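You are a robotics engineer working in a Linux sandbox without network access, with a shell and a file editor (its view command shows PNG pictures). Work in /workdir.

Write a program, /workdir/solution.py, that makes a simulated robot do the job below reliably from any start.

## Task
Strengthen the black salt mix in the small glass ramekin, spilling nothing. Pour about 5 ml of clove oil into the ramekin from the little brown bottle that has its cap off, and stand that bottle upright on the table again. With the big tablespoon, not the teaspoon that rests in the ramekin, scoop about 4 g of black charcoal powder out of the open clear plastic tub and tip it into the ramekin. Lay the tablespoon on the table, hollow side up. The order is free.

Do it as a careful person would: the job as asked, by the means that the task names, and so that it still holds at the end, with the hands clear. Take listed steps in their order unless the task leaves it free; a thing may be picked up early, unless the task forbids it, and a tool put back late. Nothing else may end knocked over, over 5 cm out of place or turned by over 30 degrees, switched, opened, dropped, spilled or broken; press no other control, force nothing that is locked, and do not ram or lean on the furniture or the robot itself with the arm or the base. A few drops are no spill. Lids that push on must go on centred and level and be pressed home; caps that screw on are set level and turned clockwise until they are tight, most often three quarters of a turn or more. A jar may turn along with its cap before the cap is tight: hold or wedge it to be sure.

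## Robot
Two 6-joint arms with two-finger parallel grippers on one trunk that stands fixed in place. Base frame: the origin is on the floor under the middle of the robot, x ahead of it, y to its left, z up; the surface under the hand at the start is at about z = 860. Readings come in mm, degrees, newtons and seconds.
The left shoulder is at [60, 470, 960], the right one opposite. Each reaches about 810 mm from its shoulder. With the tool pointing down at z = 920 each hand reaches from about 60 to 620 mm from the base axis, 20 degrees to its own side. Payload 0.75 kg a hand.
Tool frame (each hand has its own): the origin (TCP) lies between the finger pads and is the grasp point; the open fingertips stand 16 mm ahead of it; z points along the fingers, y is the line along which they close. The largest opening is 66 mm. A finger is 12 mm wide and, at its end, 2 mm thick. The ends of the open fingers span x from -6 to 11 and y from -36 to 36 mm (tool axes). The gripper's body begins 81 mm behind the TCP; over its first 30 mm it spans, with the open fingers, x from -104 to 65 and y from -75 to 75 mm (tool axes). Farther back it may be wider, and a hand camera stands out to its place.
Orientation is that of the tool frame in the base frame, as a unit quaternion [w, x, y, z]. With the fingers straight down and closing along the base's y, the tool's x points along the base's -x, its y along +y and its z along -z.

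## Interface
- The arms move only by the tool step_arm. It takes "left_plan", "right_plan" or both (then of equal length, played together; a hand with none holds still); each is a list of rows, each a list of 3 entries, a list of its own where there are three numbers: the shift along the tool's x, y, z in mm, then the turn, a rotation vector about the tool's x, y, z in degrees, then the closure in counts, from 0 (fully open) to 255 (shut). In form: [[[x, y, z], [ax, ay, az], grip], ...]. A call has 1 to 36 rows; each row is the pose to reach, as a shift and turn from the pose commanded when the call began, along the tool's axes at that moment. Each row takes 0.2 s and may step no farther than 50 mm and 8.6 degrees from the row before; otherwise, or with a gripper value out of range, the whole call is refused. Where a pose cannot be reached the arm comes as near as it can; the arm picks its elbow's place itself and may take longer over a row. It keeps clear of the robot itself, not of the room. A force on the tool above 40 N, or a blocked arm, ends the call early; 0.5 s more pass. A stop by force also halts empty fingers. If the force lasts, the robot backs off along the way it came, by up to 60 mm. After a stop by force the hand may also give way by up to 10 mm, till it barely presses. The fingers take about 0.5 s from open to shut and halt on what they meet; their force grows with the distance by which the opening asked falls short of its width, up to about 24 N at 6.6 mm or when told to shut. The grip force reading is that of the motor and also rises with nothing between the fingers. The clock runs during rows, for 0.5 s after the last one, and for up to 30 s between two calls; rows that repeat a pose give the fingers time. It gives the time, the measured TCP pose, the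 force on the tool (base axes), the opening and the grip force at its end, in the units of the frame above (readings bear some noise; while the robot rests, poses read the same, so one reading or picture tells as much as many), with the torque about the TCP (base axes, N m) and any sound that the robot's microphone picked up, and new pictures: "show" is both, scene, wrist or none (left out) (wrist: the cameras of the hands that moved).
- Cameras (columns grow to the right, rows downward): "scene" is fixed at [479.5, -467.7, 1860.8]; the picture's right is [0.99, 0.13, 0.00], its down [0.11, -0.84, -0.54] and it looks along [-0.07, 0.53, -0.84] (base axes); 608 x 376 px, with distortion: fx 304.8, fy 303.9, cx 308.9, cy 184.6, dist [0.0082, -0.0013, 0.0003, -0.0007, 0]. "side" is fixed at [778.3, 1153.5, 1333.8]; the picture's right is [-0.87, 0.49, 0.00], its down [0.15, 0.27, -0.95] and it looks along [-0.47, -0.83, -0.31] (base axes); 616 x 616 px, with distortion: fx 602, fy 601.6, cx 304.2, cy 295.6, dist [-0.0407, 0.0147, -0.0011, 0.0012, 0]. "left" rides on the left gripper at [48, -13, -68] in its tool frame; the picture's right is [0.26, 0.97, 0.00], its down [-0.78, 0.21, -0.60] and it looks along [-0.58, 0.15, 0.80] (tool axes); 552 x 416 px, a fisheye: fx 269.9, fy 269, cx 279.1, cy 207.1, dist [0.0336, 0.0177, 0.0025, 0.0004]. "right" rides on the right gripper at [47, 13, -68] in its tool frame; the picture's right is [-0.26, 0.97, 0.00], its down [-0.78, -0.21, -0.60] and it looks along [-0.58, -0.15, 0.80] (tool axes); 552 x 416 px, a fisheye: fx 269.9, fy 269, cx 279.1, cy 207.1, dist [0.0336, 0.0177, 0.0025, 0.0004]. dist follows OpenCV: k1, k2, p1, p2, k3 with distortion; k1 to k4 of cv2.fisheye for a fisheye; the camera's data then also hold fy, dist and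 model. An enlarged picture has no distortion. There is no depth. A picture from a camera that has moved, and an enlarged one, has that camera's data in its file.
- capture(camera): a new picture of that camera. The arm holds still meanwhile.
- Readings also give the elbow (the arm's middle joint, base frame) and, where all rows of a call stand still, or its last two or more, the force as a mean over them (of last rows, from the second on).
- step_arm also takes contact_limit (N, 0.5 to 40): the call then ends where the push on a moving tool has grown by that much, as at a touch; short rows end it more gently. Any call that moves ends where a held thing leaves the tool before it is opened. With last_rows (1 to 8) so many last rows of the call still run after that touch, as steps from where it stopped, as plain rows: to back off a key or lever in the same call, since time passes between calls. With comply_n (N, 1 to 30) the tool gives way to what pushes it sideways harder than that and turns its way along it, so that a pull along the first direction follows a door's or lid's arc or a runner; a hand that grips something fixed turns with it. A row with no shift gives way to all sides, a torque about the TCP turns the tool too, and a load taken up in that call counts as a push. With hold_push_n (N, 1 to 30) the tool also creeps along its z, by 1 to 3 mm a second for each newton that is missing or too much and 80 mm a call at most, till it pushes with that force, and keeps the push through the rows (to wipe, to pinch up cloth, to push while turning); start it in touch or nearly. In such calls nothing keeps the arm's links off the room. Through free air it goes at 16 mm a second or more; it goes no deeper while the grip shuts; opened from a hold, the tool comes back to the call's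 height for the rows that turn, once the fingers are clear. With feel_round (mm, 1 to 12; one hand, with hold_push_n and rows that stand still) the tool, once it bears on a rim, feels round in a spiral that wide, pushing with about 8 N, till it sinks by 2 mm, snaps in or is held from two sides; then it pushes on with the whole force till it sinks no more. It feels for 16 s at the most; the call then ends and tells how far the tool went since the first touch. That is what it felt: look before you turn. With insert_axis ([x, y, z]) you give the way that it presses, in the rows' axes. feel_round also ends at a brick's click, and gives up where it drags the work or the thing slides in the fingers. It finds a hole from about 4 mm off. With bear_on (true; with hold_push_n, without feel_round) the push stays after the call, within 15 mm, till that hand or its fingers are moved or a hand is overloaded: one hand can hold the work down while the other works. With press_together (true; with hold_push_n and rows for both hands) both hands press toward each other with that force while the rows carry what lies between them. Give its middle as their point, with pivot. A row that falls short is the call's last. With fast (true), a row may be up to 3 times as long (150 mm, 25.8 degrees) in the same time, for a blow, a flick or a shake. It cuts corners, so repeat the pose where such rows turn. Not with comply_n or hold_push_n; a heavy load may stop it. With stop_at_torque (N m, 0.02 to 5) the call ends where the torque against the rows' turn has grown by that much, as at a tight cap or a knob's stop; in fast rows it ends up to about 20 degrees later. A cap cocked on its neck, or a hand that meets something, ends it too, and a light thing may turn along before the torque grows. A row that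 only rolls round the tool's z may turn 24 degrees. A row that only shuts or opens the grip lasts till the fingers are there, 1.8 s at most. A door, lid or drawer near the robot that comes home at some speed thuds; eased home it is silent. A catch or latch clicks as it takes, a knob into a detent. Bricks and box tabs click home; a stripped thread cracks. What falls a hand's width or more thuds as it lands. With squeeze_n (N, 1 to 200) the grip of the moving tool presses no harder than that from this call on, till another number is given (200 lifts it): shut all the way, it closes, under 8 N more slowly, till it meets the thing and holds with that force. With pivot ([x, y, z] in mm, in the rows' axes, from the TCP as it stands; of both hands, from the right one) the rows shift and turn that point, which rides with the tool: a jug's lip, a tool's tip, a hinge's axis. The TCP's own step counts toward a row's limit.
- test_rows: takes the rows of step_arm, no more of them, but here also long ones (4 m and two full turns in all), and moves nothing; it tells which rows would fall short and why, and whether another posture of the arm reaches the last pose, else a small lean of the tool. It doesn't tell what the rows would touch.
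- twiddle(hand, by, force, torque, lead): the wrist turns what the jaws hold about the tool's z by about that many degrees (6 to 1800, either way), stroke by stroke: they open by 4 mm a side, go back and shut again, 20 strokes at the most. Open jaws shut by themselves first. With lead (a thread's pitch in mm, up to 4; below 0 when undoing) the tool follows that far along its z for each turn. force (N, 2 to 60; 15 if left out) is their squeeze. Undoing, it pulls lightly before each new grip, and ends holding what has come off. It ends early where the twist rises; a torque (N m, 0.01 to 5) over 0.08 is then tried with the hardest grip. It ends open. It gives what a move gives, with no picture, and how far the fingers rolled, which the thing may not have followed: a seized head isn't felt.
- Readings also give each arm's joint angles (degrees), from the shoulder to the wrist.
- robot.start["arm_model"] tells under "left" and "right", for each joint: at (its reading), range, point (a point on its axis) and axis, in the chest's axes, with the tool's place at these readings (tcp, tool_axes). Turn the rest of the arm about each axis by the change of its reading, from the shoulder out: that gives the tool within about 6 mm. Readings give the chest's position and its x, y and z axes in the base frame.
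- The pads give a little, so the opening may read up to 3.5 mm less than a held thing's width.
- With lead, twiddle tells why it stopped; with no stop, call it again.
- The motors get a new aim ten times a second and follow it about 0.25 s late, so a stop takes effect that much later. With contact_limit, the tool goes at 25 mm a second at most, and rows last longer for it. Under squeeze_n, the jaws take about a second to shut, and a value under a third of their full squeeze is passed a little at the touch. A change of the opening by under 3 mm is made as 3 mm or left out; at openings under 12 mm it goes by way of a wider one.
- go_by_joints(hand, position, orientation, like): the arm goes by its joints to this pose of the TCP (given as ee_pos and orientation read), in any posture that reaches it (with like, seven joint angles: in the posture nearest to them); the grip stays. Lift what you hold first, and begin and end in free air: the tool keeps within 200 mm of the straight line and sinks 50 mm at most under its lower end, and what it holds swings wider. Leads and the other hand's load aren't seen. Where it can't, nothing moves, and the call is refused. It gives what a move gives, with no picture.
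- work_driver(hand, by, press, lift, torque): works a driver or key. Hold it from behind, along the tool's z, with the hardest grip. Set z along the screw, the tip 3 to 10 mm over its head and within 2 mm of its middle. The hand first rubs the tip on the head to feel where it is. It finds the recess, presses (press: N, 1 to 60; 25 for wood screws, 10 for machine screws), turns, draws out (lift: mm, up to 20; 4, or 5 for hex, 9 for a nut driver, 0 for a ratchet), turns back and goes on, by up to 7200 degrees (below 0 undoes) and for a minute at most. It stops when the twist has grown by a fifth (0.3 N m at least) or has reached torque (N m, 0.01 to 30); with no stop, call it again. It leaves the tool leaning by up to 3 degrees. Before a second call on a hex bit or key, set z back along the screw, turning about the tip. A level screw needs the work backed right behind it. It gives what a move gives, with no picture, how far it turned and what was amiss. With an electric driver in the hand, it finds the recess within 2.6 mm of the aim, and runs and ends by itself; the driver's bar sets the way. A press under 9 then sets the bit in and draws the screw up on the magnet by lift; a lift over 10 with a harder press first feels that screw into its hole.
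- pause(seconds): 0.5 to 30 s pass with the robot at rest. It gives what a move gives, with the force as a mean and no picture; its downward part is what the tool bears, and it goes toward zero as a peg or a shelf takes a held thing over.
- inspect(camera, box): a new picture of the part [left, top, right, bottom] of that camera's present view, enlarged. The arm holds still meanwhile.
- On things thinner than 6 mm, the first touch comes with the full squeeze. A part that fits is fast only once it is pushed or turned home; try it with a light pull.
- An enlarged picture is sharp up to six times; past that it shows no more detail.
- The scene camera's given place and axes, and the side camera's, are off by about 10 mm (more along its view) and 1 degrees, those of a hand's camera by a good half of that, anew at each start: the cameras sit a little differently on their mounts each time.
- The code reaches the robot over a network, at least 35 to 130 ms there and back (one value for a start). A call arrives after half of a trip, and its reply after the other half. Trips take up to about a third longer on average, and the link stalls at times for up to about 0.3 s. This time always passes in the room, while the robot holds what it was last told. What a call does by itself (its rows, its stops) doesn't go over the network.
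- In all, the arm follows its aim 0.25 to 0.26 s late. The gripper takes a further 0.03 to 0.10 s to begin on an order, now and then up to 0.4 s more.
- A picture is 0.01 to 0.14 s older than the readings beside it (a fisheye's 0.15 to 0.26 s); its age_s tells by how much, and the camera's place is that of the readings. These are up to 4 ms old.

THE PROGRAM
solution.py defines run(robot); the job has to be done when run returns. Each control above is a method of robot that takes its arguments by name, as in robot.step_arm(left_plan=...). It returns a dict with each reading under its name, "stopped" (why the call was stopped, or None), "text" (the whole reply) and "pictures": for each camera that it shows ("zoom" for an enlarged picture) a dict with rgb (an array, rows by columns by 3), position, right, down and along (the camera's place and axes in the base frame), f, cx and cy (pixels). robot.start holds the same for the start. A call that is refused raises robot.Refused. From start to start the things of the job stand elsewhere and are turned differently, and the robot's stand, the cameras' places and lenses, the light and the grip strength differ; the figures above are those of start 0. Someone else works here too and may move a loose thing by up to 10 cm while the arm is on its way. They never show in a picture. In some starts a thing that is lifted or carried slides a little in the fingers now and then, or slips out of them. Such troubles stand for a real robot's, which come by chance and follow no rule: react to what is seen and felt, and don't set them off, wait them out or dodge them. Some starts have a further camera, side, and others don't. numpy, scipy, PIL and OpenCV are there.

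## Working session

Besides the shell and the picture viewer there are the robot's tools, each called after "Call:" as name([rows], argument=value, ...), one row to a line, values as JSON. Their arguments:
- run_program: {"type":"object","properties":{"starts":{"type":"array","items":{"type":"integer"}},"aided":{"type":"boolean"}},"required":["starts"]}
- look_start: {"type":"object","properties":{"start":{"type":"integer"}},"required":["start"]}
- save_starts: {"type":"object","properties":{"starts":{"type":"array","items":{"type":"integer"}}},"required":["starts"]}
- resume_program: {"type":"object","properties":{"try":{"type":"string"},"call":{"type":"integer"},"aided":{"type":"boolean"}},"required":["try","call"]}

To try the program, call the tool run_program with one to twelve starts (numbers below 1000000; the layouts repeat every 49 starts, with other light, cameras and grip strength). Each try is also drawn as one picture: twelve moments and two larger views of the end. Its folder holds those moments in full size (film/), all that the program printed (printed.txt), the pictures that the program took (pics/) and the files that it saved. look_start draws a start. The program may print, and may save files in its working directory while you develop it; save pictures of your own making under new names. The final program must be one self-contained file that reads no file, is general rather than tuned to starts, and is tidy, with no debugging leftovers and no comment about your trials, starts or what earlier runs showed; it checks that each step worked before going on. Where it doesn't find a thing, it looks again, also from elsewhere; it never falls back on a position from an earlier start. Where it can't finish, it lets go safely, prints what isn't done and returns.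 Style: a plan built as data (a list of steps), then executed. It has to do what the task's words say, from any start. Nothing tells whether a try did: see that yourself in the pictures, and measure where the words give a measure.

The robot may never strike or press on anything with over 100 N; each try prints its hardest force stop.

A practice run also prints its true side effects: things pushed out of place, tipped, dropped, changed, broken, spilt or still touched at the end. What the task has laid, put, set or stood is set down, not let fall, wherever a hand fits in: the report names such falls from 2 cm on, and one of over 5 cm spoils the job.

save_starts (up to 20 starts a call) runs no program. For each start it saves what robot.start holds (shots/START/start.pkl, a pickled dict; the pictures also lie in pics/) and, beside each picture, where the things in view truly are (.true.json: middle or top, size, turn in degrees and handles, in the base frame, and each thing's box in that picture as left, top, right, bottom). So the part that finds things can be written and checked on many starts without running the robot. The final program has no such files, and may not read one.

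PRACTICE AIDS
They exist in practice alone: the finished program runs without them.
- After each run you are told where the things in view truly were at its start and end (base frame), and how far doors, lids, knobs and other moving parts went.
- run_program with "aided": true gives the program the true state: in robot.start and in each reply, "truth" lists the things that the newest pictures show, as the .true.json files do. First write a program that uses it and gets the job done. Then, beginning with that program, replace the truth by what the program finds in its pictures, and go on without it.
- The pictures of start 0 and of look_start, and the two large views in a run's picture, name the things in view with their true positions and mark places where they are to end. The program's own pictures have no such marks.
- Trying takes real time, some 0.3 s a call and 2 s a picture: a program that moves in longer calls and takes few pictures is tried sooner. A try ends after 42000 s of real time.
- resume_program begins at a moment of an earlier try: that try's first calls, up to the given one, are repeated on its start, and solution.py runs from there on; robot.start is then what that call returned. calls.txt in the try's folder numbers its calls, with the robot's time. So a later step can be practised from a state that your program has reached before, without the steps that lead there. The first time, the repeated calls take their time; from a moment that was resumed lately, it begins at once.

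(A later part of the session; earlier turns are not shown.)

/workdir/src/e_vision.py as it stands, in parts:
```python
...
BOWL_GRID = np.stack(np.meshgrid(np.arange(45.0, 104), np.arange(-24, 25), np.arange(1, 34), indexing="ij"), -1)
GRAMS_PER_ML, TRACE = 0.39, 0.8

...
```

```bash
cd /workdir; cat src/i_job.py src/z_run.py
```

```text
# ---------------------------------------------------------------- the job

GRASP_WIDTHS = {"bottle": (18.0, 30.0), "spoon": (6.0, 14.0)}
EMPTY_WIDTH = 0.8
HELD_POINTS = {"bottle": (0, 0, BOTTLE_GRIP_HEIGHT), "spoon": (-52, 0, 4)}
LOOSE, FIRM = 1.5, 200
HANDY = 2.0
CHARCOAL = 4.0
BITE_PER_GRAM = 3.7


class Job:
    """The steps of the job, and how far it has got."""

    def __init__(self, robot):
        self.robot, link = robot, Link(robot)
        self.arms = [Arm(link, side) for side in ("right", "left")]
        self.space = Workspace(self.arms)
        self.eyes = Eyes(robot, self.space)
        self.places, self.homes, self.taken = self.space.places, {}, set()
        self.arm, self.held, self.grip, self.width, self.secure = None, None, None, 0.0, False
        self.watched, self.scooper, self.searches = None, None, Counter()
        self.poured, self.tipped, self.spoonful = False, 0.0, 0.0
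        self.digs, self.empty_bite, self.spoon_is_full = 0, 6.0, False

    # ------------------------------------------------------------ how things stand

    def unknown(self):
        return [name for name in THINGS if name not in self.places and name != self.held]

    def sought(self):
        return [name for name in self.unknown() if self.searches[name] < 2]

    def is_down(self, name):
        """Whether a thing is on the table, and was set down there rather than dropped."""
        return name in self.places and name not in self.taken

    def slack(self):
        """By how many grams the charcoal may be off; it grows with each dig, so that digging comes to an end."""
        return np.clip(0.1 * self.digs, 0.55, 1.2)

    def lacks_charcoal(self):
        return self.tipped < CHARCOAL - self.slack()

    def excess(self):
        return self.tipped + self.spoonful - CHARCOAL

    def wants_spoon(self):
        return self.lacks_charcoal() or not self.is_down("spoon")

    def held_pose(self):
        return self.arm.pose @ inverse(self.grip)

    # ------------------------------------------------------------ parts of steps

    def set_grip(self, place):
        self.grip, self.width = inverse(place) @ self.arm.pose, self.arm.reading("width")
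        self.arm.load = carried(self.held, inverse(self.grip))

    def forget_grip(self):
        self.arm.load, self.held, self.secure = (), None, False
        self.spoonful, self.spoon_is_full = 0.0, False

    def has_hold(self):
        return self.arm.reading("width") > EMPTY_WIDTH

    def spoon_on_edge(self):
        """Whether the handle has rolled over, so that the fingers hold it by its flat faces."""
        return self.arm.reading("width") < 4

    def creep(self):
        """How far the spoon has turned or slid from its best place in the fingers, in degrees or pairs of millimetres."""
        return max(abs(slant_of(self.grip) - SLANT), abs(pinch_of(self.grip) - pinch_of(middle_grip(SLANT)))[0] / 2)

    def check_grip(self):
        if not self.has_hold():
            raise Trouble(f"the {self.held} is not between the fingers")

    def see_grip(self, guesses, spread, enough):
        """Notes the place near one of the guesses at which the pictures show the held thing; false if there is none."""
        name, expected = self.held, self.held_pose()
        views = self.eyes.close_ups(name, expected)
        fits = [(agreement(views, name, expected) + (0.025 if len(views) > 1 else 0.1), expected)]
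        for rank, guess in enumerate(guesses if views else ()):
            place, _ = fit_shape(views, SHAPES[name], guess, spread, self.arm.pose, (14, 5, 2.5))
            fits.append((agreement(views, name, place) - 0.018 * rank, place))
            if fits[-1][0] > enough:
                break
        support, place = max(fits, key=lambda fit: fit[0])
        if support > SOME_SUPPORT:
            self.set_grip(place)
        return support > SOME_SUPPORT

    def measure_bottle(self):
        """Sees how the bottle sits in the fingers; a narrower opening tells that it hangs by its neck."""
        self.check_grip()
        if self.arm.reading("width") < self.width - 4:
            self.set_grip(self.held_pose() @ pose(None, (self.grip[2, 3] - BOTTLE_NECK) * UP))
        self.see_grip([self.held_pose() @ pose(None, -slide * UP) for slide in (0, 9, 18)], [0, 0, 0, 2, 1, 2], 1.0)
        if self.secure and self.grip[2, 3] > BOTTLE_GRIP_HEIGHT + 9:
            self.secure = False
            raise Trouble("the bottle has slid down in the fingers")

    def measure_spoon(self):
        """Sees how the spoon sits in the fingers; one that has swung out of sight is left to hang down."""
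        self.check_grip()
        if self.spoon_on_edge():
            if self.width > 4:
                self.width = self.arm.reading("width")
                raise Trouble("the spoon has rolled over in the fingers")
            return
        tool = self.arm.pose
        guesses = [tool @ inverse(swung(self.grip, slant_of(self.grip) + swing)) for swing in (0, -12, 12, -24, 24)]
        if not self.see_grip(guesses, [1, 6, 1, 3, 1, 3], ENOUGH_SUPPORT) and abs(self.arm.reading("width") - self.width) > 0.6:
            self.set_grip(tool @ inverse(swung(self.grip, -45)))
            self.spoonful, self.secure = 0.0, False
            self.arm.open_to(0, squeeze_n=LOOSE)
            raise Trouble("the spoon has swung round in the fingers")

    def seize(self, arm, name, place):
        opening, (low, high) = arm.reading("width"), GRASP_WIDTHS[name]
        arm.open_to(0, squeeze_n=FIRM)
        arm.open_to(0)
        if not low < arm.reading("width") < high:
            arm.open_to(opening)
            raise Trouble(f"the fingers have no proper hold of the {name}")
        self.arm, self.held = arm, name
        self.homes.setdefault(name, placed(*place[:2, 3], heading_of(place[:3, 0])))
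        self.taken.add(name)
        del self.places[name]
        aside = apply(inverse(arm.pose) @ place, HELD_POINTS[name])[1]
        self.set_grip(shifted(place, -aside * arm.pose[:3, 1]))

    def release(self, place, width):
        self.arm.open_to(width, squeeze_n=FIRM)
        self.places[self.held] = place
        if on_table(place):
            self.taken.remove(self.held)
        self.forget_grip()

    def rise(self, arm):
        """Lifts a hand to travel height: straight up, or slanting towards the shoulder where the arm is too short for that."""
        for slant in (0, 0.2, 0.5, 1.0, -0.3) if gap(raised(arm, arm.pose), arm.pose)[0] > 3 else ():
            top = raised(arm, arm.pose, slant)
            if arm.room(arm.follow(top, arm.joints)) > 0:
                arm.move(top, step=12)
                return arm.rest()

    def watch(self, rows, target, heading):
        """Brings the empty hand's camera to where it sees a manoeuvre from the side, a little ahead and above."""
        arm = self.space.other(self.arm)
        angles = [(abs(np.cos(np.radians(sight - heading)) + 0.35) / 2 + k / 6, sight, dip)
                  for sight in range(0, 360, 20) for k, dip in enumerate((42, 52, 32, 22))]
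        for goal in itertools.islice(self.space.viewpoints(arm, target, angles, rows, rows[-1]), 8):
            if np.abs(goal - arm.joints).max() < 4:
                return
            way = self.space.route(arm, goal)
            if way:
                arm.play(way)
                return arm.rest()

    def search(self, names):
        self.eyes.search(names)
        if {"tub", "ramekin"} & set(names) and not self.spoonful:
            self.scooper = None

    def approach(self, arm, name, options, touch=(), lean=180.0, watch=None):
        """Takes a hand over the start of the best manoeuvre, until all things are seen to have stayed; returns its terms.

        With watch, the other hand looks on at that height over the named thing.
        """
        for _ in range(4):
            if not watch or name != self.watched:
                self.eyes.go(self.space.other(arm), PARK)
            self.watched, before = None, dict(self.places)
            how, way, rows = self.space.manoeuvre(arm, options(), touch, lean)
            arm.play(way)
            arm.rest()
            if np.abs(arm.joints - rows[0]).max() > 15:
                continue
            if watch:
                self.watch(rows, apply(self.places[name], watch * UP), how[0])
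            gone = self.eyes.missing(name)
            if gone:
                self.search(gone)
            elif max(gap(before[thing], self.places[thing])[0] for thing in before) < 10:
                self.watched = name
                return how
        raise Trouble("the things do not stay where they are seen")

    def confirm(self, name):
        """A last look from near by."""
        before = self.places[name]
        if self.eyes.stayed(name) is False or gap(before, self.places[name])[0] > 10:
            raise Trouble(f"the {name} is not where it should be")

    def looks_into_spoon(self):
        spoon, cameras = self.held_pose(), [self.eyes.scene, self.space.other(self.arm)]
        return [(spoon, view) for view in self.eyes.zooms(apply(spoon, SPOON_BOWL), 55, cameras)]

    def weigh(self):
        """The grams in the spoon, or None. A heap is also rolled a little away from the other hand, to be seen in profile."""
        arm, spoon, looks = self.arm, self.held_pose(), self.looks_into_spoon()
        bowl = apply(spoon, SPOON_BOWL)
        if grams_on(looks) is None:
            self.watched = None
            self.watch(arm.joints[None], bowl, heading_of(spoon[:3, 0]))
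            looks = self.looks_into_spoon()
        side = np.sign(apply(inverse(spoon), self.space.other(arm).outlook().pose[:3, 3])[1])
        upright, rolled = arm.pose, turned_about(arm.pose, 24 * side * spoon[:3, 0], bowl)
        if (grams_on(looks) or 0) > 2 and arm.room(arm.follow(rolled, arm.joints)) > 0:
            arm.move(rolled, step=6, degrees=3.5)
            arm.rest()
            looks += self.looks_into_spoon()
            arm.move(upright, step=6, degrees=3.5)
            arm.rest()
        return grams_on(looks)

    def tip_over(self, vessel, frame, rim, spots):
        """Tips the spoon over a vessel, at a spot given in the frame of a named thing; returns the grams that stay in it."""
        arm = self.arm
        how = self.approach(arm, vessel, lambda: tips(self.places[frame], rim, spots, self.grip), lean=12, watch=rim + 25)
        self.measure_spoon()
        arm.ease(tipping(self.places[frame], rim, *how)[0] @ self.grip)
        self.confirm(vessel)
        tools = [place @ self.grip for place in tipping(self.places[frame], rim, *how)]
        arm.move(*tools, step=6, degrees=3.5)
        arm.rest()
        arm.move(*tools[-2::-1], step=12, degrees=7)
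        self.rise(arm)
        left = self.weigh() or 0.0
        self.spoon_is_full = False
        return min(left, self.spoonful) if left > TRACE else 0.0

    def least_cost(self, arm, grip, options):
        """The cost of the best of some manoeuvres with the spoon."""
        bulk = dict(load=carried("spoon", inverse(grip)), touch=("tub", "table"), other_rows=parked(self.space.other(arm)))
        return next(self.space.choose(arm, options, **bulk), [20])[0]

    def spoon_arm(self):
        """The arm that scoops and tips most easily, if possible one that has the spoon on its side."""
        def cost(arm):
            grip = middle_grip(SLANT)
            ways = scoops(self.places["tub"], grip), tips(self.places["teaspoon"], RAMEKIN_HEIGHT, SALT_SPOTS, grip)
            far = np.linalg.norm(self.places.get("spoon", self.homes.get("spoon"))[:3, 3] - arm.kin.shoulder)
            return sum(self.least_cost(arm, grip, options) for options in ways) + far / 300

        self.scooper = self.scooper or min(self.arms, key=cost)
        return self.scooper

    def first_slant(self):
        """The safest hold with which the scooping hand can still stand the spoon in the tub."""
        def cost(slant):
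            grip = swung(handle_grip(54), slant + 4)
            return FIRST_SLANTS[slant] + self.least_cost(self.spoon_arm(), grip, rests(self.places["tub"], grip))

        return min(FIRST_SLANTS, key=cost)

    def can_stand_spoon(self):
        return self.arm is self.spoon_arm() and self.least_cost(self.arm, self.grip, rests(self.places["tub"], self.grip)) < 20

    def spoon_places(self):
        """Vacant places for the spoon, each with a cost that grows with the change from where it lay."""
        home = self.homes["spoon"]
        places = [home] + [placed(*where) for where in itertools.product(range(280, 620, 40), range(-480, 481, 40), range(0, 360, 20))]
        return [(sum(gap(place, home)) / 200, place) for place in places
                if self.space.vacancy("spoon", place) > (15 if place is home else 35)]

    def nearest_arm(self, name):
        return min(self.arms, key=lambda arm: np.linalg.norm(self.places[name][:3, 3] - arm.kin.shoulder))

    def can_take_spoon(self):
        arm = self.nearest_arm("spoon")
        bulk = dict(touch=("spoon", "table"), other_rows=parked(self.space.other(arm)))
        return next(self.space.choose(arm, spoon_grasps(self.places["spoon"]), **bulk), [20])[0] < 2.5

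    def lift_from_tub(self, arm, slant):
        """Takes the spoon that stands in the tub between the open fingers."""
        for _ in range(2):
            if self.eyes.stayed("spoon") is False:
                raise Trouble("the spoon does not stand in the tub")
            arm.settle(self.places["spoon"] @ middle_grip(slant))
        place = self.places["spoon"]
        self.seize(arm, "spoon", place)
        self.secure = slant == SLANT
        arm.move(*[stop @ self.grip for stop in scooping(self.places["tub"], heading_of(place[:3, 0]), 6)[3::-1]], step=7, degrees=3)
        self.rise(arm)
        self.measure_spoon()

    # ------------------------------------------------------------ steps

    def survey(self):
        self.eyes.survey()

    def find_things(self):
        names = self.sought()
        try:
            self.search(names)
        finally:
            self.searches.update(name for name in names if name not in self.places)

    def take_bottle(self):
        arm = self.nearest_arm("bottle")
        arm.open_to(56)
        heading, pitch = self.approach(arm, "bottle", lambda: bottle_grasps(self.places["bottle"]), ("bottle", "table"))
        arm.ease(from_behind(bottle_grip(self.places["bottle"], heading, pitch))[0])
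        self.confirm("bottle")
        arm.settle(bottle_grip(self.places["bottle"], heading, pitch))
        self.seize(arm, "bottle", placed(*self.places["bottle"][:2, 3], heading))
        self.secure = True
        self.rise(arm)
        self.measure_bottle()

    def pour(self):
        """The bottle's tilt sets how much oil stays in it, so a second try adds only what the first one left out."""
        arm = self.arm
        how = self.approach(arm, "ramekin", lambda: pours(self.places["teaspoon"], self.grip), lean=40, watch=45)

        def tilt(*tilts, pace):
            arm.move(*[pouring(self.places["teaspoon"], *how, degrees) @ self.grip for degrees in tilts], step=15, degrees=pace)
            arm.rest()

        self.measure_bottle()
        try:
            tilt(0, 20, 40, 60, pace=4)
            self.measure_bottle()
            self.confirm("ramekin")
            tilt(68, 76, pace=2.5)
            tilt(84, POUR_TILT, pace=0.7)
            self.robot.pause(seconds=3.0)
            self.measure_bottle()
            if tilt_of(self.held_pose()) < POUR_TILT - 2:
                raise Trouble("the bottle has not tilted far enough")
            self.poured = True
            tilt(80, 68, pace=3)
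        finally:
            tilt(*[degrees for degrees in (68, 55, 40, 20) if degrees < tilt_of(self.held_pose())], 0, pace=4)
        self.rise(arm)

    def stand_bottle(self):
        arm, home = self.arm, self.homes["bottle"]
        self.measure_bottle()

        def options():
            spots = [shifted(home, far * level(way)) for far in (0, 20, 40, 70, 110) for way in range(0, 360, 45 if far else 360)]
            return [(gap(spot, home)[0] / 25 + min(abs(turned) / 15, 2 + abs(turned) / 60), place, from_behind(place @ self.grip)[::-1])
                    for spot in spots if self.space.vacancy("bottle", spot) > 15
                    for turned in range(-180, 180, 6) for place in [spot @ pose(spin(2, turned))]]

        place = self.approach(arm, None, options, ("table",), lean=40)
        self.measure_bottle()
        arm.ease(shifted(place @ self.grip, 20 * UP))
        self.measure_bottle()
        arm.ease(shifted(place @ self.grip, -1.5 * UP))
        self.release(placed(*self.held_pose()[:2, 3]), 46)
        arm.move(from_behind(arm.pose)[0], step=10)
        self.rise(arm)
        self.confirm("bottle")

    def draw_spoon(self):
        """Draws a spoon that lies too far off or too near another thing to where it can be taken."""
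        arm = self.nearest_arm("spoon")
        arm.open_to(20)

        def options():
            place = self.places["spoon"]
            shifts = [far * level(way) for far in (50, 90) for way in range(0, 360, 20)]
            rooms = [[self.space.vacancy("spoon", shifted(place, share * shift)) for share in (0, 0.3, 0.6, 1)] for shift in shifts]
            return [(np.linalg.norm(place[:3, 3] + shift - arm.kin.shoulder) / 60 - min(room[-1], 90) / 40
                     + abs(lean) / 20 + abs(pitch - 90) / 100, (pitch, lean, shift), dragging(place, pitch, lean, shift))
                    for shift, room in zip(shifts, rooms) if min(room) >= min(room[0], 15) and abs(unit(shift) @ place[:3, 1]) > 0.85
                    for pitch in range(30, 151, 15) for lean in range(-45, 46, 15)]

        how = self.approach(arm, "spoon", options, ("spoon", "table"))
        arm.ease(dragging(self.places["spoon"], *how)[0])
        self.confirm("spoon")
        *_, over, down, drawn = dragging(self.places["spoon"], *how)
        arm.settle(over)
        arm.ease(down)
        arm.move(drawn, step=6)
        self.places["spoon"] = shifted(self.places["spoon"], how[-1])
        self.rise(arm)
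        self.confirm("spoon")

    def take_spoon(self):
        """Takes the spoon and lets it swing nearer into line with the fingers, unless it lies badly for that."""
        self.park()
        arm, slant, touch = self.spoon_arm(), self.first_slant(), ("spoon", "table")
        if next(self.space.choose(arm, spoon_grasps(self.places["spoon"], slant), touch=touch), [20])[0] > HANDY:
            arm, slant = self.nearest_arm("spoon"), None
        arm.open_to(32)
        pitch, slant, rise = self.approach(arm, "spoon", lambda: spoon_grasps(self.places["spoon"], slant), touch)
        arm.ease(from_above(self.places["spoon"] @ handle_grip(pitch))[0])
        self.confirm("spoon")
        place = self.places["spoon"]
        arm.ease(shifted(place @ handle_grip(pitch), -2.5 * UP))
        self.seize(arm, "spoon", place)
        if slant < pitch:
            arm.open_to(0, squeeze_n=LOOSE)
            arm.move(*[place @ tool for tool in straightening(pitch, slant, rise)], step=4, degrees=3)
            arm.rest()
            arm.open_to(0, squeeze_n=FIRM)
            self.set_grip(arm.pose @ inverse(swung(self.grip, slant)))
        self.rise(arm)
        self.measure_spoon()

    def move_spoon(self):
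        """Lays the spoon where the scooping hand can take it nearer into line with its fingers."""
        arm, ways = self.spoon_arm(), spoon_grasps(np.eye(4), self.first_slant())
        tools = next(tools for _, (pitch, slant, rise), tools in ways if pitch > 50 and slant + rise > 38)
        handy = self.space.choose(arm, [(cost, place, place @ tools) for cost, place in self.spoon_places()],
                                  load=(), touch=("spoon", "table"), other_rows=parked(self.space.other(arm)))
        self.lay_spoon([(cost, place) for cost, place, _ in itertools.islice(handy, 300)])

    def regrip_spoon(self):
        """Stands the spoon in the tub, where the fingers can get further round its handle than on the table."""
        arm = self.arm
        how = self.approach(arm, "tub", lambda: rests(self.places["tub"], self.grip), ("tub", "table"), watch=110)
        self.measure_spoon()
        tools = [place @ self.grip for place in resting(self.places["tub"], *how)]
        arm.move(*tools[:-1], step=7, degrees=3)
        arm.ease(tools[-1])
        self.release(self.held_pose(), 30)
        self.lift_from_tub(arm, SLANT)

    def fetch_spoon(self):
        self.park()
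        first, touch = self.spoon_arm(), ("spoon",)
        arm = first if next(self.space.choose(first, tub_grasps(self.places["spoon"]), touch=touch), None) else self.space.other(first)
        arm.open_to(40)
        slant = self.approach(arm, "spoon", lambda: tub_grasps(self.places["spoon"]), touch)
        arm.ease(from_above(self.places["spoon"] @ middle_grip(slant))[1])
        self.lift_from_tub(arm, slant)

    def scoop(self):
        arm = self.arm
        heading, most = self.approach(arm, "tub", lambda: scoops(self.places["tub"], self.grip), ("tub", "table"), 20, 128)
        self.measure_spoon()
        bite = self.empty_bite + BITE_PER_GRAM * (CHARCOAL - self.tipped)
        arm.move(*[place @ self.grip for place in scooping(self.places["tub"], heading, min(bite, most))], step=5, degrees=2.5)
        arm.rest()
        self.digs += 1
        self.measure_spoon()
        grams = self.weigh()
        if grams is None:
            raise Trouble("no camera sees into the spoon")
        self.spoonful, self.spoon_is_full = grams, bite > most and grams > 0.8
        self.empty_bite -= max(bite - most, 0) + max(0.75 / self.digs, 0.35) * BITE_PER_GRAM * self.excess()
        if grams < TRACE:
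            raise Trouble("the spoon has come up empty")

    def put_back(self):
        self.spoonful = self.tip_over("tub", "tub", TUB_HEIGHT, TUB_SPOTS)

    def tip(self):
        left = self.tip_over("ramekin", "teaspoon", RAMEKIN_HEIGHT, SALT_SPOTS)
        self.tipped, self.spoonful = self.tipped + self.spoonful - left, left
        if left:
            raise Trouble("some of it stays in the spoon")

    def lay_spoon(self, places=None):
        arm = self.arm
        if self.spoonful and not self.spoon_on_edge():
            self.put_back()
        self.measure_spoon()

        def options():
            ways = {pitch: np.array(laying(self.grip, pitch)) for pitch in (42, 54)}
            return [(cost + pitch / 40, (place, pitch), place @ tools) for cost, place in places or self.spoon_places()
                    if self.space.vacancy("spoon", place) > 15 for pitch, tools in ways.items()]

        place, pitch = self.approach(arm, None, options, ("table",))
        tools = [place @ tool for tool in laying(self.grip, pitch)]
        arm.ease(tools[2])
        arm.open_to(0, squeeze_n=2 * LOOSE)
        arm.move(*tools[3:], step=5)
        arm.rest()
        self.release(place, 28)
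        self.rise(arm)
        self.confirm("spoon")

    def recover(self):
        """After trouble: sees what is still held, lifts the hands and forgets the places of things that have gone."""
        self.watched = None
        if self.held and not self.has_hold():
            self.forget_grip()
        if self.held == "spoon" and self.creep() > 5:
            self.secure = False
        for arm in self.arms:
            arm.open_to(0 if len(arm.load) else max(arm.reading("width"), 30), squeeze_n=FIRM)
            self.rise(arm)
        self.park()
        for name in self.eyes.missing(None):
            del self.places[name]

    def park(self):
        for arm in self.arms:
            if not len(arm.load):
                self.eyes.go(arm, PARK)

    def finish(self):
        """Lowers what is still held until it touches, lets it go and draws the hands back."""
        if self.held:
            arm = self.arm
            with contextlib.suppress(Trouble):
                arm.move(shifted(arm.pose, -lowest(arm.pose, arm.hand(arm.load)) * UP), step=5, contact_limit=12)
            arm.open_to(46)
            self.forget_grip()
            self.rise(arm)
        self.park()


# ---------------------------------------------------------------- the plan

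Aim = namedtuple("Aim", "name reached failures tries")
SIGHT = Aim("finding all the things", lambda job: not job.unknown(), 6, 24)
OIL = Aim("pouring the clove oil", lambda job: job.poured, 6, 12)
STANDING = Aim("standing the bottle on the table", lambda job: job.is_down("bottle"), 4, 12)
NEARER = Aim("getting the tablespoon within reach", lambda job: "spoon" in job.homes, 3, 3)
POWDER = Aim("scooping the charcoal and tipping it in", lambda job: not job.lacks_charcoal(), 12, 48)
LYING = Aim("laying the tablespoon on the table", lambda job: job.is_down("spoon"), 5, 12)

# The first step that is due is taken next, so after trouble the plan goes on from how things then stand.
Step = namedtuple("Step", "name action aim held needs due")
PLAN = [
    Step("look the table over", Job.survey, SIGHT, [None], [],
         lambda job: job.space.corners is None),
    Step("find the things", Job.find_things, SIGHT, [None, "bottle", "spoon"], [],
         lambda job: job.space.corners is not None and job.sought()),
    Step("take the open bottle", Job.take_bottle, OIL, [None], ["bottle", "ramekin"],
         lambda job: not job.poured or not job.is_down("bottle")),
    Step("pour the clove oil", Job.pour, OIL, ["bottle"], ["ramekin"],
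         lambda job: not job.poured and job.secure),
    Step("stand the bottle on the table", Job.stand_bottle, STANDING, ["bottle"], [],
         lambda job: True),
    Step("draw the tablespoon within reach", Job.draw_spoon, NEARER, [None], ["spoon", "tub", "ramekin"],
         lambda job: job.wants_spoon() and on_table(job.places["spoon"]) and not job.can_take_spoon()),
    Step("take the tablespoon", Job.take_spoon, POWDER, [None], ["spoon", "tub", "ramekin"],
         lambda job: job.wants_spoon() and on_table(job.places["spoon"])),
    Step("take the tablespoon out of the tub", Job.fetch_spoon, POWDER, [None], ["spoon", "tub", "ramekin"],
         lambda job: job.wants_spoon()),
    Step("lay the tablespoon down to take it afresh", Job.lay_spoon, LYING, ["spoon"], [],
         lambda job: job.spoon_on_edge()),
    Step("lay the tablespoon more handily", Job.move_spoon, POWDER, ["spoon"], ["tub", "ramekin"],
         lambda job: job.lacks_charcoal() and not job.can_stand_spoon()),
    Step("get a better hold of the tablespoon", Job.regrip_spoon, POWDER, ["spoon"], ["tub"],
         lambda job: job.lacks_charcoal() and (not job.secure or (job.creep() > 9 and not job.spoonful))),
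    Step("scoop the charcoal", Job.scoop, POWDER, ["spoon"], ["tub"],
         lambda job: job.excess() < -job.slack() and not job.spoon_is_full),
    Step("put back too large a spoonful", Job.put_back, POWDER, ["spoon"], ["tub"],
         lambda job: job.spoonful and job.excess() > job.slack()),
    Step("tip the charcoal into the ramekin", Job.tip, POWDER, ["spoon"], ["ramekin"],
         lambda job: job.spoonful),
    Step("lay the tablespoon on the table", Job.lay_spoon, LYING, ["spoon"], [],
         lambda job: True),
]


def attempt(job, name, action):
    try:
        action(job)
    except (Trouble, job.robot.Refused, LookupError, ValueError, cv2.error) as trouble:
        print(f"Could not {name}: {trouble}")
        return False
    return True


def run(robot):
    job, tries, failures = Job(robot), Counter(), Counter()

    def is_due(step):
        return (tries[step.aim] < step.aim.tries and failures[step.aim] < step.aim.failures
                and job.held in step.held and all(name in job.places for name in step.needs) and step.due(job))

    while step := next(filter(is_due, PLAN), None):
        tries[step.aim] += 1
        if not attempt(job, step.name, step.action):
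            failures[step.aim] += 1
            attempt(job, "get clear", Job.recover)
    attempt(job, "clear the hands", Job.finish)
    undone = [aim.name for aim in (SIGHT, OIL, STANDING, NEARER, POWDER, LYING) if not aim.reached(job)]
    print("Not done: " + "; ".join(undone) if undone else f"Done, with about {job.tipped:.1f} g of charcoal.")
```

```bash
cd /workdir; sed -i 's/GRAMS_PER_ML, TRACE = 0.39, 0.8/GRAMS_PER_ML, TRACE = 0.40, 0.8/' src/e_vision.py; sed -i 's/np.clip(0.1 \* self.digs, 0.55, 1.2)/np.clip(0.1 * self.digs, 0.45, 1.2)/' src/i_job.py; sh build.sh; cp wrap2.py solution.py
cp -r src src_045; ls runs | tail -30
```

```text
042_start181
042_start70
042_start76
042_start77
042_start83
043_start62
044_start100
044_start103
044_start109
044_start111
044_start114
044_start123
044_start126
044_start132
044_start57
044_start62
044_start70
044_start77
045_start101
045_start102
045_start104
045_start105
045_start107
045_start108
045_start110
045_start112
045_start113
045_start115
045_start98
045_start99
```

Call:
run_program(starts=[147,149,151,153,155,157,159,161,163,165,167,182])

```text
start 147: the program ran to its end; ended at 424 s after 319 calls; force stops 0; side effects: none; picture: runs/046_start147/film.png
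truly, at the start (base frame, mm): clove oil bottle middle [541.0, 445.0, 890.0], turned -84.0 degrees; glass ramekin middle [500.0, 171.0, 879.0], turned -90.0 degrees; oak table top [712.0, -236.0, 860.0], turned -89.0 degrees; tablespoon middle [579.0, -240.0, 869.0], turned -91.0 degrees; charcoal tub middle [413.0, 19.0, 902.0], turned 37.0 degrees; teaspoon middle [512.0, 207.0, 897.0], turned -106.0 degrees
truly, at the end (base frame, mm): clove oil bottle middle [541.0, 444.0, 890.0], turned -88.0 degrees; glass ramekin middle [500.0, 171.0, 879.0], turned -90.0 degrees; oak table top [712.0, -236.0, 860.0], turned -89.0 degrees; tablespoon middle [592.0, -246.0, 869.0], turned -41.0 degrees; charcoal tub middle [411.0, 18.0, 902.0], turned 36.0 degrees; teaspoon middle [513.0, 207.0, 897.0], turned -106.0 degrees
truly, parts that move: cauldron handle turns from 0 (shut) to 207 (open) degrees: -0 at the start, -0 to -0 on the way, -0 at the end
Done, with about 4.4 g of charcoal.

start 149: the program ran to its end; ended at 371 s after 285 calls; force stops 0; side effects: none; picture: runs/046_start149/film.png
truly, at the start (base frame, mm): clove oil bottle middle [228.0, 107.0, 890.0], turned -34.0 degrees; glass ramekin middle [283.0, 0.0, 879.0], turned -90.0 degrees; oak table top [662.0, -286.0, 860.0], turned -89.0 degrees; tablespoon middle [309.0, -287.0, 869.0], turned 170.0 degrees; charcoal tub middle [376.0, -127.0, 902.0], turned -124.0 degrees; teaspoon middle [295.0, 36.0, 897.0], turned -106.0 degrees; cauldron handle middle [705.0, -388.0, 993.0], turned to -0.0 degrees (shut 0.0, open 207.0); salt drum lid middle [746.0, -186.0, 996.0], turned -102.0 degrees; cauldron lid middle [746.0, -425.0, 1040.0], turned -78.0 degrees
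truly, at the end (base frame, mm): clove oil bottle middle [248.0, 107.0, 890.0], turned -33.0 degrees; glass ramekin middle [283.0, 0.0, 879.0], turned -90.0 degrees; oak table top [662.0, -286.0, 860.0], turned -89.0 degrees; tablespoon middle [321.0, -277.0, 869.0], turned 120.0 degrees; charcoal tub middle [376.0, -128.0, 902.0], turned -124.0 degrees
truly, parts that move: cauldron handle turns from 0 (shut) to 207 (open) degrees: -0 at the start, -0 to -0 on the way, -0 at the end; grinder head turns from 0 (shut) to 360 (open) degrees: 0 at the start, 0 to 0 on the way, 0 at the end
Done, with about 3.9 g of charcoal.

start 151: the program ran to its end; ended at 453 s after 334 calls; force stops 0; side effects: none; picture: runs/046_start151/film.png
truly, at the start (base frame, mm): clove oil bottle middle [460.0, 289.0, 890.0], turned -14.0 degrees; glass ramekin middle [500.0, 2.0, 879.0], turned -90.0 degrees; oak table top [712.0, -436.0, 860.0], turned -89.0 degrees; tablespoon middle [408.0, -308.0, 869.0], turned -128.0 degrees; charcoal tub middle [355.0, -122.0, 902.0], turned 60.0 degrees; teaspoon middle [512.0, 38.0, 897.0], turned -106.0 degrees
truly, at the end (base frame, mm): clove oil bottle middle [463.0, 290.0, 890.0], turned -14.0 degrees; glass ramekin middle [500.0, 2.0, 879.0], turned -90.0 degrees; oak table top [712.0, -436.0, 860.0], turned -89.0 degrees; tablespoon middle [402.0, -358.0, 869.0], turned -81.0 degrees; charcoal tub middle [353.0, -121.0, 902.0], turned 60.0 degrees
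truly, parts that move: grinder head turns from 0 (shut) to 360 (open) degrees: 0 at the start, 0 to 0 on the way, 0 at the end; cauldron handle turns from 0 (shut) to 207 (open) degrees: -0 at the start, -0 to -0 on the way, -0 at the end
Done, with about 3.6 g of charcoal.

start 153: the program ran to its end; ended at 369 s after 265 calls; force stops 0; side effects: none; picture: runs/046_start153/film.png
truly, at the start (base frame, mm): clove oil bottle middle [326.0, 324.0, 890.0], turned 22.0 degrees; glass ramekin middle [386.0, 50.0, 879.0], turned -90.0 degrees; oak table top [662.0, -236.0, 860.0], turned -89.0 degrees; tablespoon middle [485.0, -223.0, 869.0], turned 160.0 degrees; charcoal tub middle [294.0, -123.0, 902.0], turned 144.0 degrees; teaspoon middle [398.0, 86.0, 897.0], turned -106.0 degrees
truly, at the end (base frame, mm): clove oil bottle middle [327.0, 323.0, 890.0], turned 21.0 degrees; glass ramekin middle [386.0, 50.0, 879.0], turned -90.0 degrees; oak table top [662.0, -236.0, 860.0], turned -89.0 degrees; tablespoon middle [478.0, -242.0, 869.0], turned 100.0 degrees; charcoal tub middle [295.0, -125.0, 902.0], turned 146.0 degrees
truly, parts that move: cauldron handle turns from 0 (shut) to 207 (open) degrees: -0 at the start, -0 to -0 on the way, -0 at the end; grinder head turns from 0 (shut) to 360 (open) degrees: 0 at the start, 0 to 0 on the way, 0 at the end
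Done, with about 4.0 g of charcoal.

start 155: the program ran to its end; ended at 463 s after 335 calls; force stops 0; side effects: none; picture: runs/046_start155/film.png
truly, at the start (base frame, mm): clove oil bottle middle [576.0, 297.0, 890.0], turned -154.0 degrees; glass ramekin middle [500.0, 54.0, 879.0], turned -90.0 degrees; oak table top [712.0, -186.0, 860.0], turned -89.0 degrees; tablespoon middle [521.0, -372.0, 869.0], turned -60.0 degrees; charcoal tub middle [399.0, -159.0, 902.0], turned -87.0 degrees; teaspoon middle [512.0, 90.0, 897.0], turned -106.0 degrees
truly, at the end (base frame, mm): clove oil bottle middle [575.0, 296.0, 890.0], turned -166.0 degrees; glass ramekin middle [500.0, 54.0, 879.0], turned -90.0 degrees; oak table top [712.0, -186.0, 860.0], turned -89.0 degrees; tablespoon middle [524.0, -371.0, 869.0], turned -59.0 degrees; charcoal tub middle [393.0, -155.0, 902.0], turned -85.0 degrees
truly, parts that move: cauldron handle turns from 0 (shut) to 207 (open) degrees: -0 at the start, -0 to -0 on the way, -0 at the end; grinder head turns from 0 (shut) to 360 (open) degrees: 0 at the start, 0 to 0 on the way, 0 at the end
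Done, with about 3.7 g of charcoal.

start 157: the program ran to its end; ended at 531 s after 388 calls; force stops 0; side effects: none; picture: runs/046_start157/film.png
truly, at the start (base frame, mm): clove oil bottle middle [483.0, 369.0, 890.0], turned -9.0 degrees; glass ramekin middle [500.0, 130.0, 879.0], turned -90.0 degrees; oak table top [712.0, -236.0, 860.0], turned -89.0 degrees; tablespoon middle [457.0, -235.0, 869.0], turned -155.0 degrees; charcoal tub middle [493.0, -53.0, 902.0], turned 179.0 degrees; teaspoon middle [512.0, 166.0, 897.0], turned -106.0 degrees
truly, at the end (base frame, mm): clove oil bottle middle [484.0, 368.0, 890.0], turned -8.0 degrees; glass ramekin middle [500.0, 130.0, 879.0], turned -90.0 degrees; oak table top [712.0, -236.0, 860.0], turned -89.0 degrees; tablespoon middle [475.0, -236.0, 869.0], turned -40.0 degrees; charcoal tub middle [492.0, -55.0, 902.0], turned -179.0 degrees
truly, parts that move: cauldron handle turns from 0 (shut) to 207 (open) degrees: -0 at the start, -0 to -0 on the way, -0 at the end
Done, with about 3.6 g of charcoal.

start 159: the program ran to its end; ended at 392 s after 291 calls; force stops 0; side effects: none; picture: runs/046_start159/film.png
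truly, at the start (base frame, mm): clove oil bottle middle [487.0, 357.0, 890.0], turned -103.0 degrees; glass ramekin middle [550.0, 136.0, 879.0], turned -90.0 degrees; oak table top [762.0, -236.0, 860.0], turned -89.0 degrees; tablespoon middle [538.0, -295.0, 869.0], turned 119.0 degrees; charcoal tub middle [614.0, 17.0, 902.0], turned 94.0 degrees; teaspoon middle [562.0, 172.0, 897.0], turned -106.0 degrees
truly, at the end (base frame, mm): clove oil bottle middle [486.0, 357.0, 890.0], turned -113.0 degrees; glass ramekin middle [550.0, 136.0, 879.0], turned -90.0 degrees; oak table top [762.0, -236.0, 860.0], turned -89.0 degrees; tablespoon middle [520.0, -289.0, 869.0], turned 99.0 degrees; charcoal tub middle [614.0, 16.0, 902.0], turned 95.0 degrees
truly, parts that move: cauldron handle turns from 0 (shut) to 207 (open) degrees: -0 at the start, -0 to -0 on the way, -0 at the end; grinder head turns from 0 (shut) to 360 (open) degrees: 0 at the start, 0 to 0 on the way, 0 at the end
Done, with about 4.1 g of charcoal.

start 161: the program ran to its end; ended at 447 s after 340 calls; force stops 0; side effects: none; picture: runs/046_start161/film.png
truly, at the start (base frame, mm): clove oil bottle middle [455.0, 245.0, 890.0], turned -93.0 degrees; glass ramekin middle [500.0, 93.0, 879.0], turned -90.0 degrees; oak table top [712.0, -236.0, 860.0], turned -89.0 degrees; tablespoon middle [559.0, -223.0, 869.0], turned -118.0 degrees; charcoal tub middle [441.0, -61.0, 902.0], turned 178.0 degrees; teaspoon middle [512.0, 129.0, 897.0], turned -106.0 degrees
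truly, at the end (base frame, mm): clove oil bottle middle [454.0, 244.0, 890.0], turned -93.0 degrees; glass ramekin middle [500.0, 93.0, 879.0], turned -90.0 degrees; oak table top [712.0, -236.0, 860.0], turned -89.0 degrees; tablespoon middle [559.0, -207.0, 869.0], turned 97.0 degrees; charcoal tub middle [441.0, -62.0, 902.0], turned 178.0 degrees
truly, parts that move: cauldron handle turns from 0 (shut) to 207 (open) degrees: -0 at the start, -0 to -0 on the way, -0 at the end
Done, with about 3.8 g of charcoal.

start 163: the program ran to its end; ended at 494 s after 388 calls; force stops 0; side effects: none; picture: runs/046_start163/film.png
truly, at the start (base frame, mm): clove oil bottle middle [504.0, 225.0, 890.0], turned -7.0 degrees; glass ramekin middle [550.0, -14.0, 879.0], turned -90.0 degrees; oak table top [762.0, -386.0, 860.0], turned -89.0 degrees; tablespoon middle [593.0, -375.0, 869.0], turned -120.0 degrees; charcoal tub middle [679.0, -178.0, 902.0], turned -66.0 degrees; teaspoon middle [562.0, 22.0, 897.0], turned -106.0 degrees
truly, at the end (base frame, mm): clove oil bottle middle [505.0, 225.0, 890.0], turned -6.0 degrees; glass ramekin middle [550.0, -14.0, 879.0], turned -90.0 degrees; tablespoon middle [601.0, -365.0, 869.0], turned -60.0 degrees; charcoal tub middle [677.0, -178.0, 902.0], turned -66.0 degrees
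truly, parts that move: cauldron handle turns from 0 (shut) to 207 (open) degrees: -0 at the start, -0 to -0 on the way, -0 at the end; grinder head turns from 0 (shut) to 360 (open) degrees: 0 at the start, 0 to 0 on the way, 0 at the end
Done, with about 4.0 g of charcoal.

start 165: the program ran to its end; ended at 447 s after 372 calls; force stops 0; side effects: none; picture: runs/046_start165/film.png
truly, at the start (base frame, mm): clove oil bottle middle [489.0, 250.0, 890.0], turned 160.0 degrees; glass ramekin middle [403.0, 50.0, 879.0], turned -90.0 degrees; oak table top [712.0, -236.0, 860.0], turned -89.0 degrees; tablespoon middle [517.0, -256.0, 869.0], turned -63.0 degrees; charcoal tub middle [312.0, -67.0, 902.0], turned 3.0 degrees; teaspoon middle [415.0, 86.0, 897.0], turned -106.0 degrees
truly, at the end (base frame, mm): clove oil bottle middle [488.0, 249.0, 890.0], turned 166.0 degrees; glass ramekin middle [403.0, 50.0, 879.0], turned -90.0 degrees; oak table top [712.0, -236.0, 860.0], turned -89.0 degrees; tablespoon middle [516.0, -256.0, 869.0], turned -63.0 degrees; charcoal tub middle [311.0, -67.0, 902.0], turned 3.0 degrees
truly, parts that move: cauldron handle turns from 0 (shut) to 207 (open) degrees: -0 at the start, -0 to -0 on the way, -0 at the end; grinder head turns from 0 (shut) to 360 (open) degrees: 0 at the start, 0 to 0 on the way, 0 at the end
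Could not take the open bottle: the bottle has slid down in the fingers
Done, with about 3.6 g of charcoal.

start 167: the program ran to its end; ended at 595 s after 449 calls; force stops 0; side effects: none; picture: runs/046_start167/film.png
truly, at the start (base frame, mm): clove oil bottle middle [374.0, 384.0, 890.0], turned 177.0 degrees; glass ramekin middle [393.0, 100.0, 879.0], turned -90.0 degrees; oak table top [662.0, -186.0, 860.0], turned -89.0 degrees; tablespoon middle [470.0, -323.0, 869.0], turned -18.0 degrees; charcoal tub middle [471.0, -70.0, 902.0], turned -112.0 degrees; teaspoon middle [405.0, 136.0, 897.0], turned -106.0 degrees
truly, at the end (base frame, mm): clove oil bottle middle [376.0, 384.0, 890.0], turned 176.0 degrees; glass ramekin middle [393.0, 100.0, 879.0], turned -90.0 degrees; oak table top [662.0, -186.0, 860.0], turned -89.0 degrees; tablespoon middle [473.0, -319.0, 869.0], turned -18.0 degrees; charcoal tub middle [471.0, -70.0, 902.0], turned -112.0 degrees; teaspoon middle [406.0, 136.0, 897.0], turned -106.0 degrees
truly, parts that move: cauldron handle turns from 0 (shut) to 207 (open) degrees: -0 at the start, -0 to -0 on the way, -0 at the end; grinder head turns from 0 (shut) to 360 (open) degrees: 0 at the start, 0 to 0 on the way, 0 at the end
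Could not tip the charcoal into the ramekin: some of it stays in the spoon
Could not tip the charcoal into the ramekin: some of it stays in the spoon
Could not tip the charcoal into the ramekin: some of it stays in the spoon
Could not tip the charcoal into the ramekin: some of it stays in the spoon
Could not tip the charcoal into the ramekin: some of it stays in the spoon
Done, with about 3.7 g of charcoal.

start 182: the program ran to its end; ended at 466 s after 396 calls; force stops 0; side effects: none; picture: runs/046_start182/film.png
truly, at the start (base frame, mm): clove oil bottle middle [452.0, 391.0, 890.0], turned -145.0 degrees; glass ramekin middle [500.0, 158.0, 879.0], turned -90.0 degrees; oak table top [712.0, -236.0, 860.0], turned -89.0 degrees; tablespoon middle [533.0, -112.0, 869.0], turned 171.0 degrees; charcoal tub middle [379.0, 0.0, 902.0], turned 44.0 degrees; teaspoon middle [512.0, 194.0, 897.0], turned -106.0 degrees
truly, at the end (base frame, mm): clove oil bottle middle [452.0, 391.0, 890.0], turned -145.0 degrees; glass ramekin middle [500.0, 158.0, 879.0], turned -90.0 degrees; tablespoon middle [517.0, -124.0, 869.0], turned 101.0 degrees; charcoal tub middle [379.0, -3.0, 902.0], turned 44.0 degrees
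truly, parts that move: cauldron handle turns from 0 (shut) to 207 (open) degrees: -0 at the start, -0 to -0 on the way, -0 at the end; grinder head turns from 0 (shut) to 360 (open) degrees: 0 at the start, 0 to 0 on the way, 0 at the end
Could not take the tablespoon: the spoon is not where it should be
Could not draw the tablespoon within reach: the spoon is not where it should be
Done, with about 3.9 g of charcoal.
```

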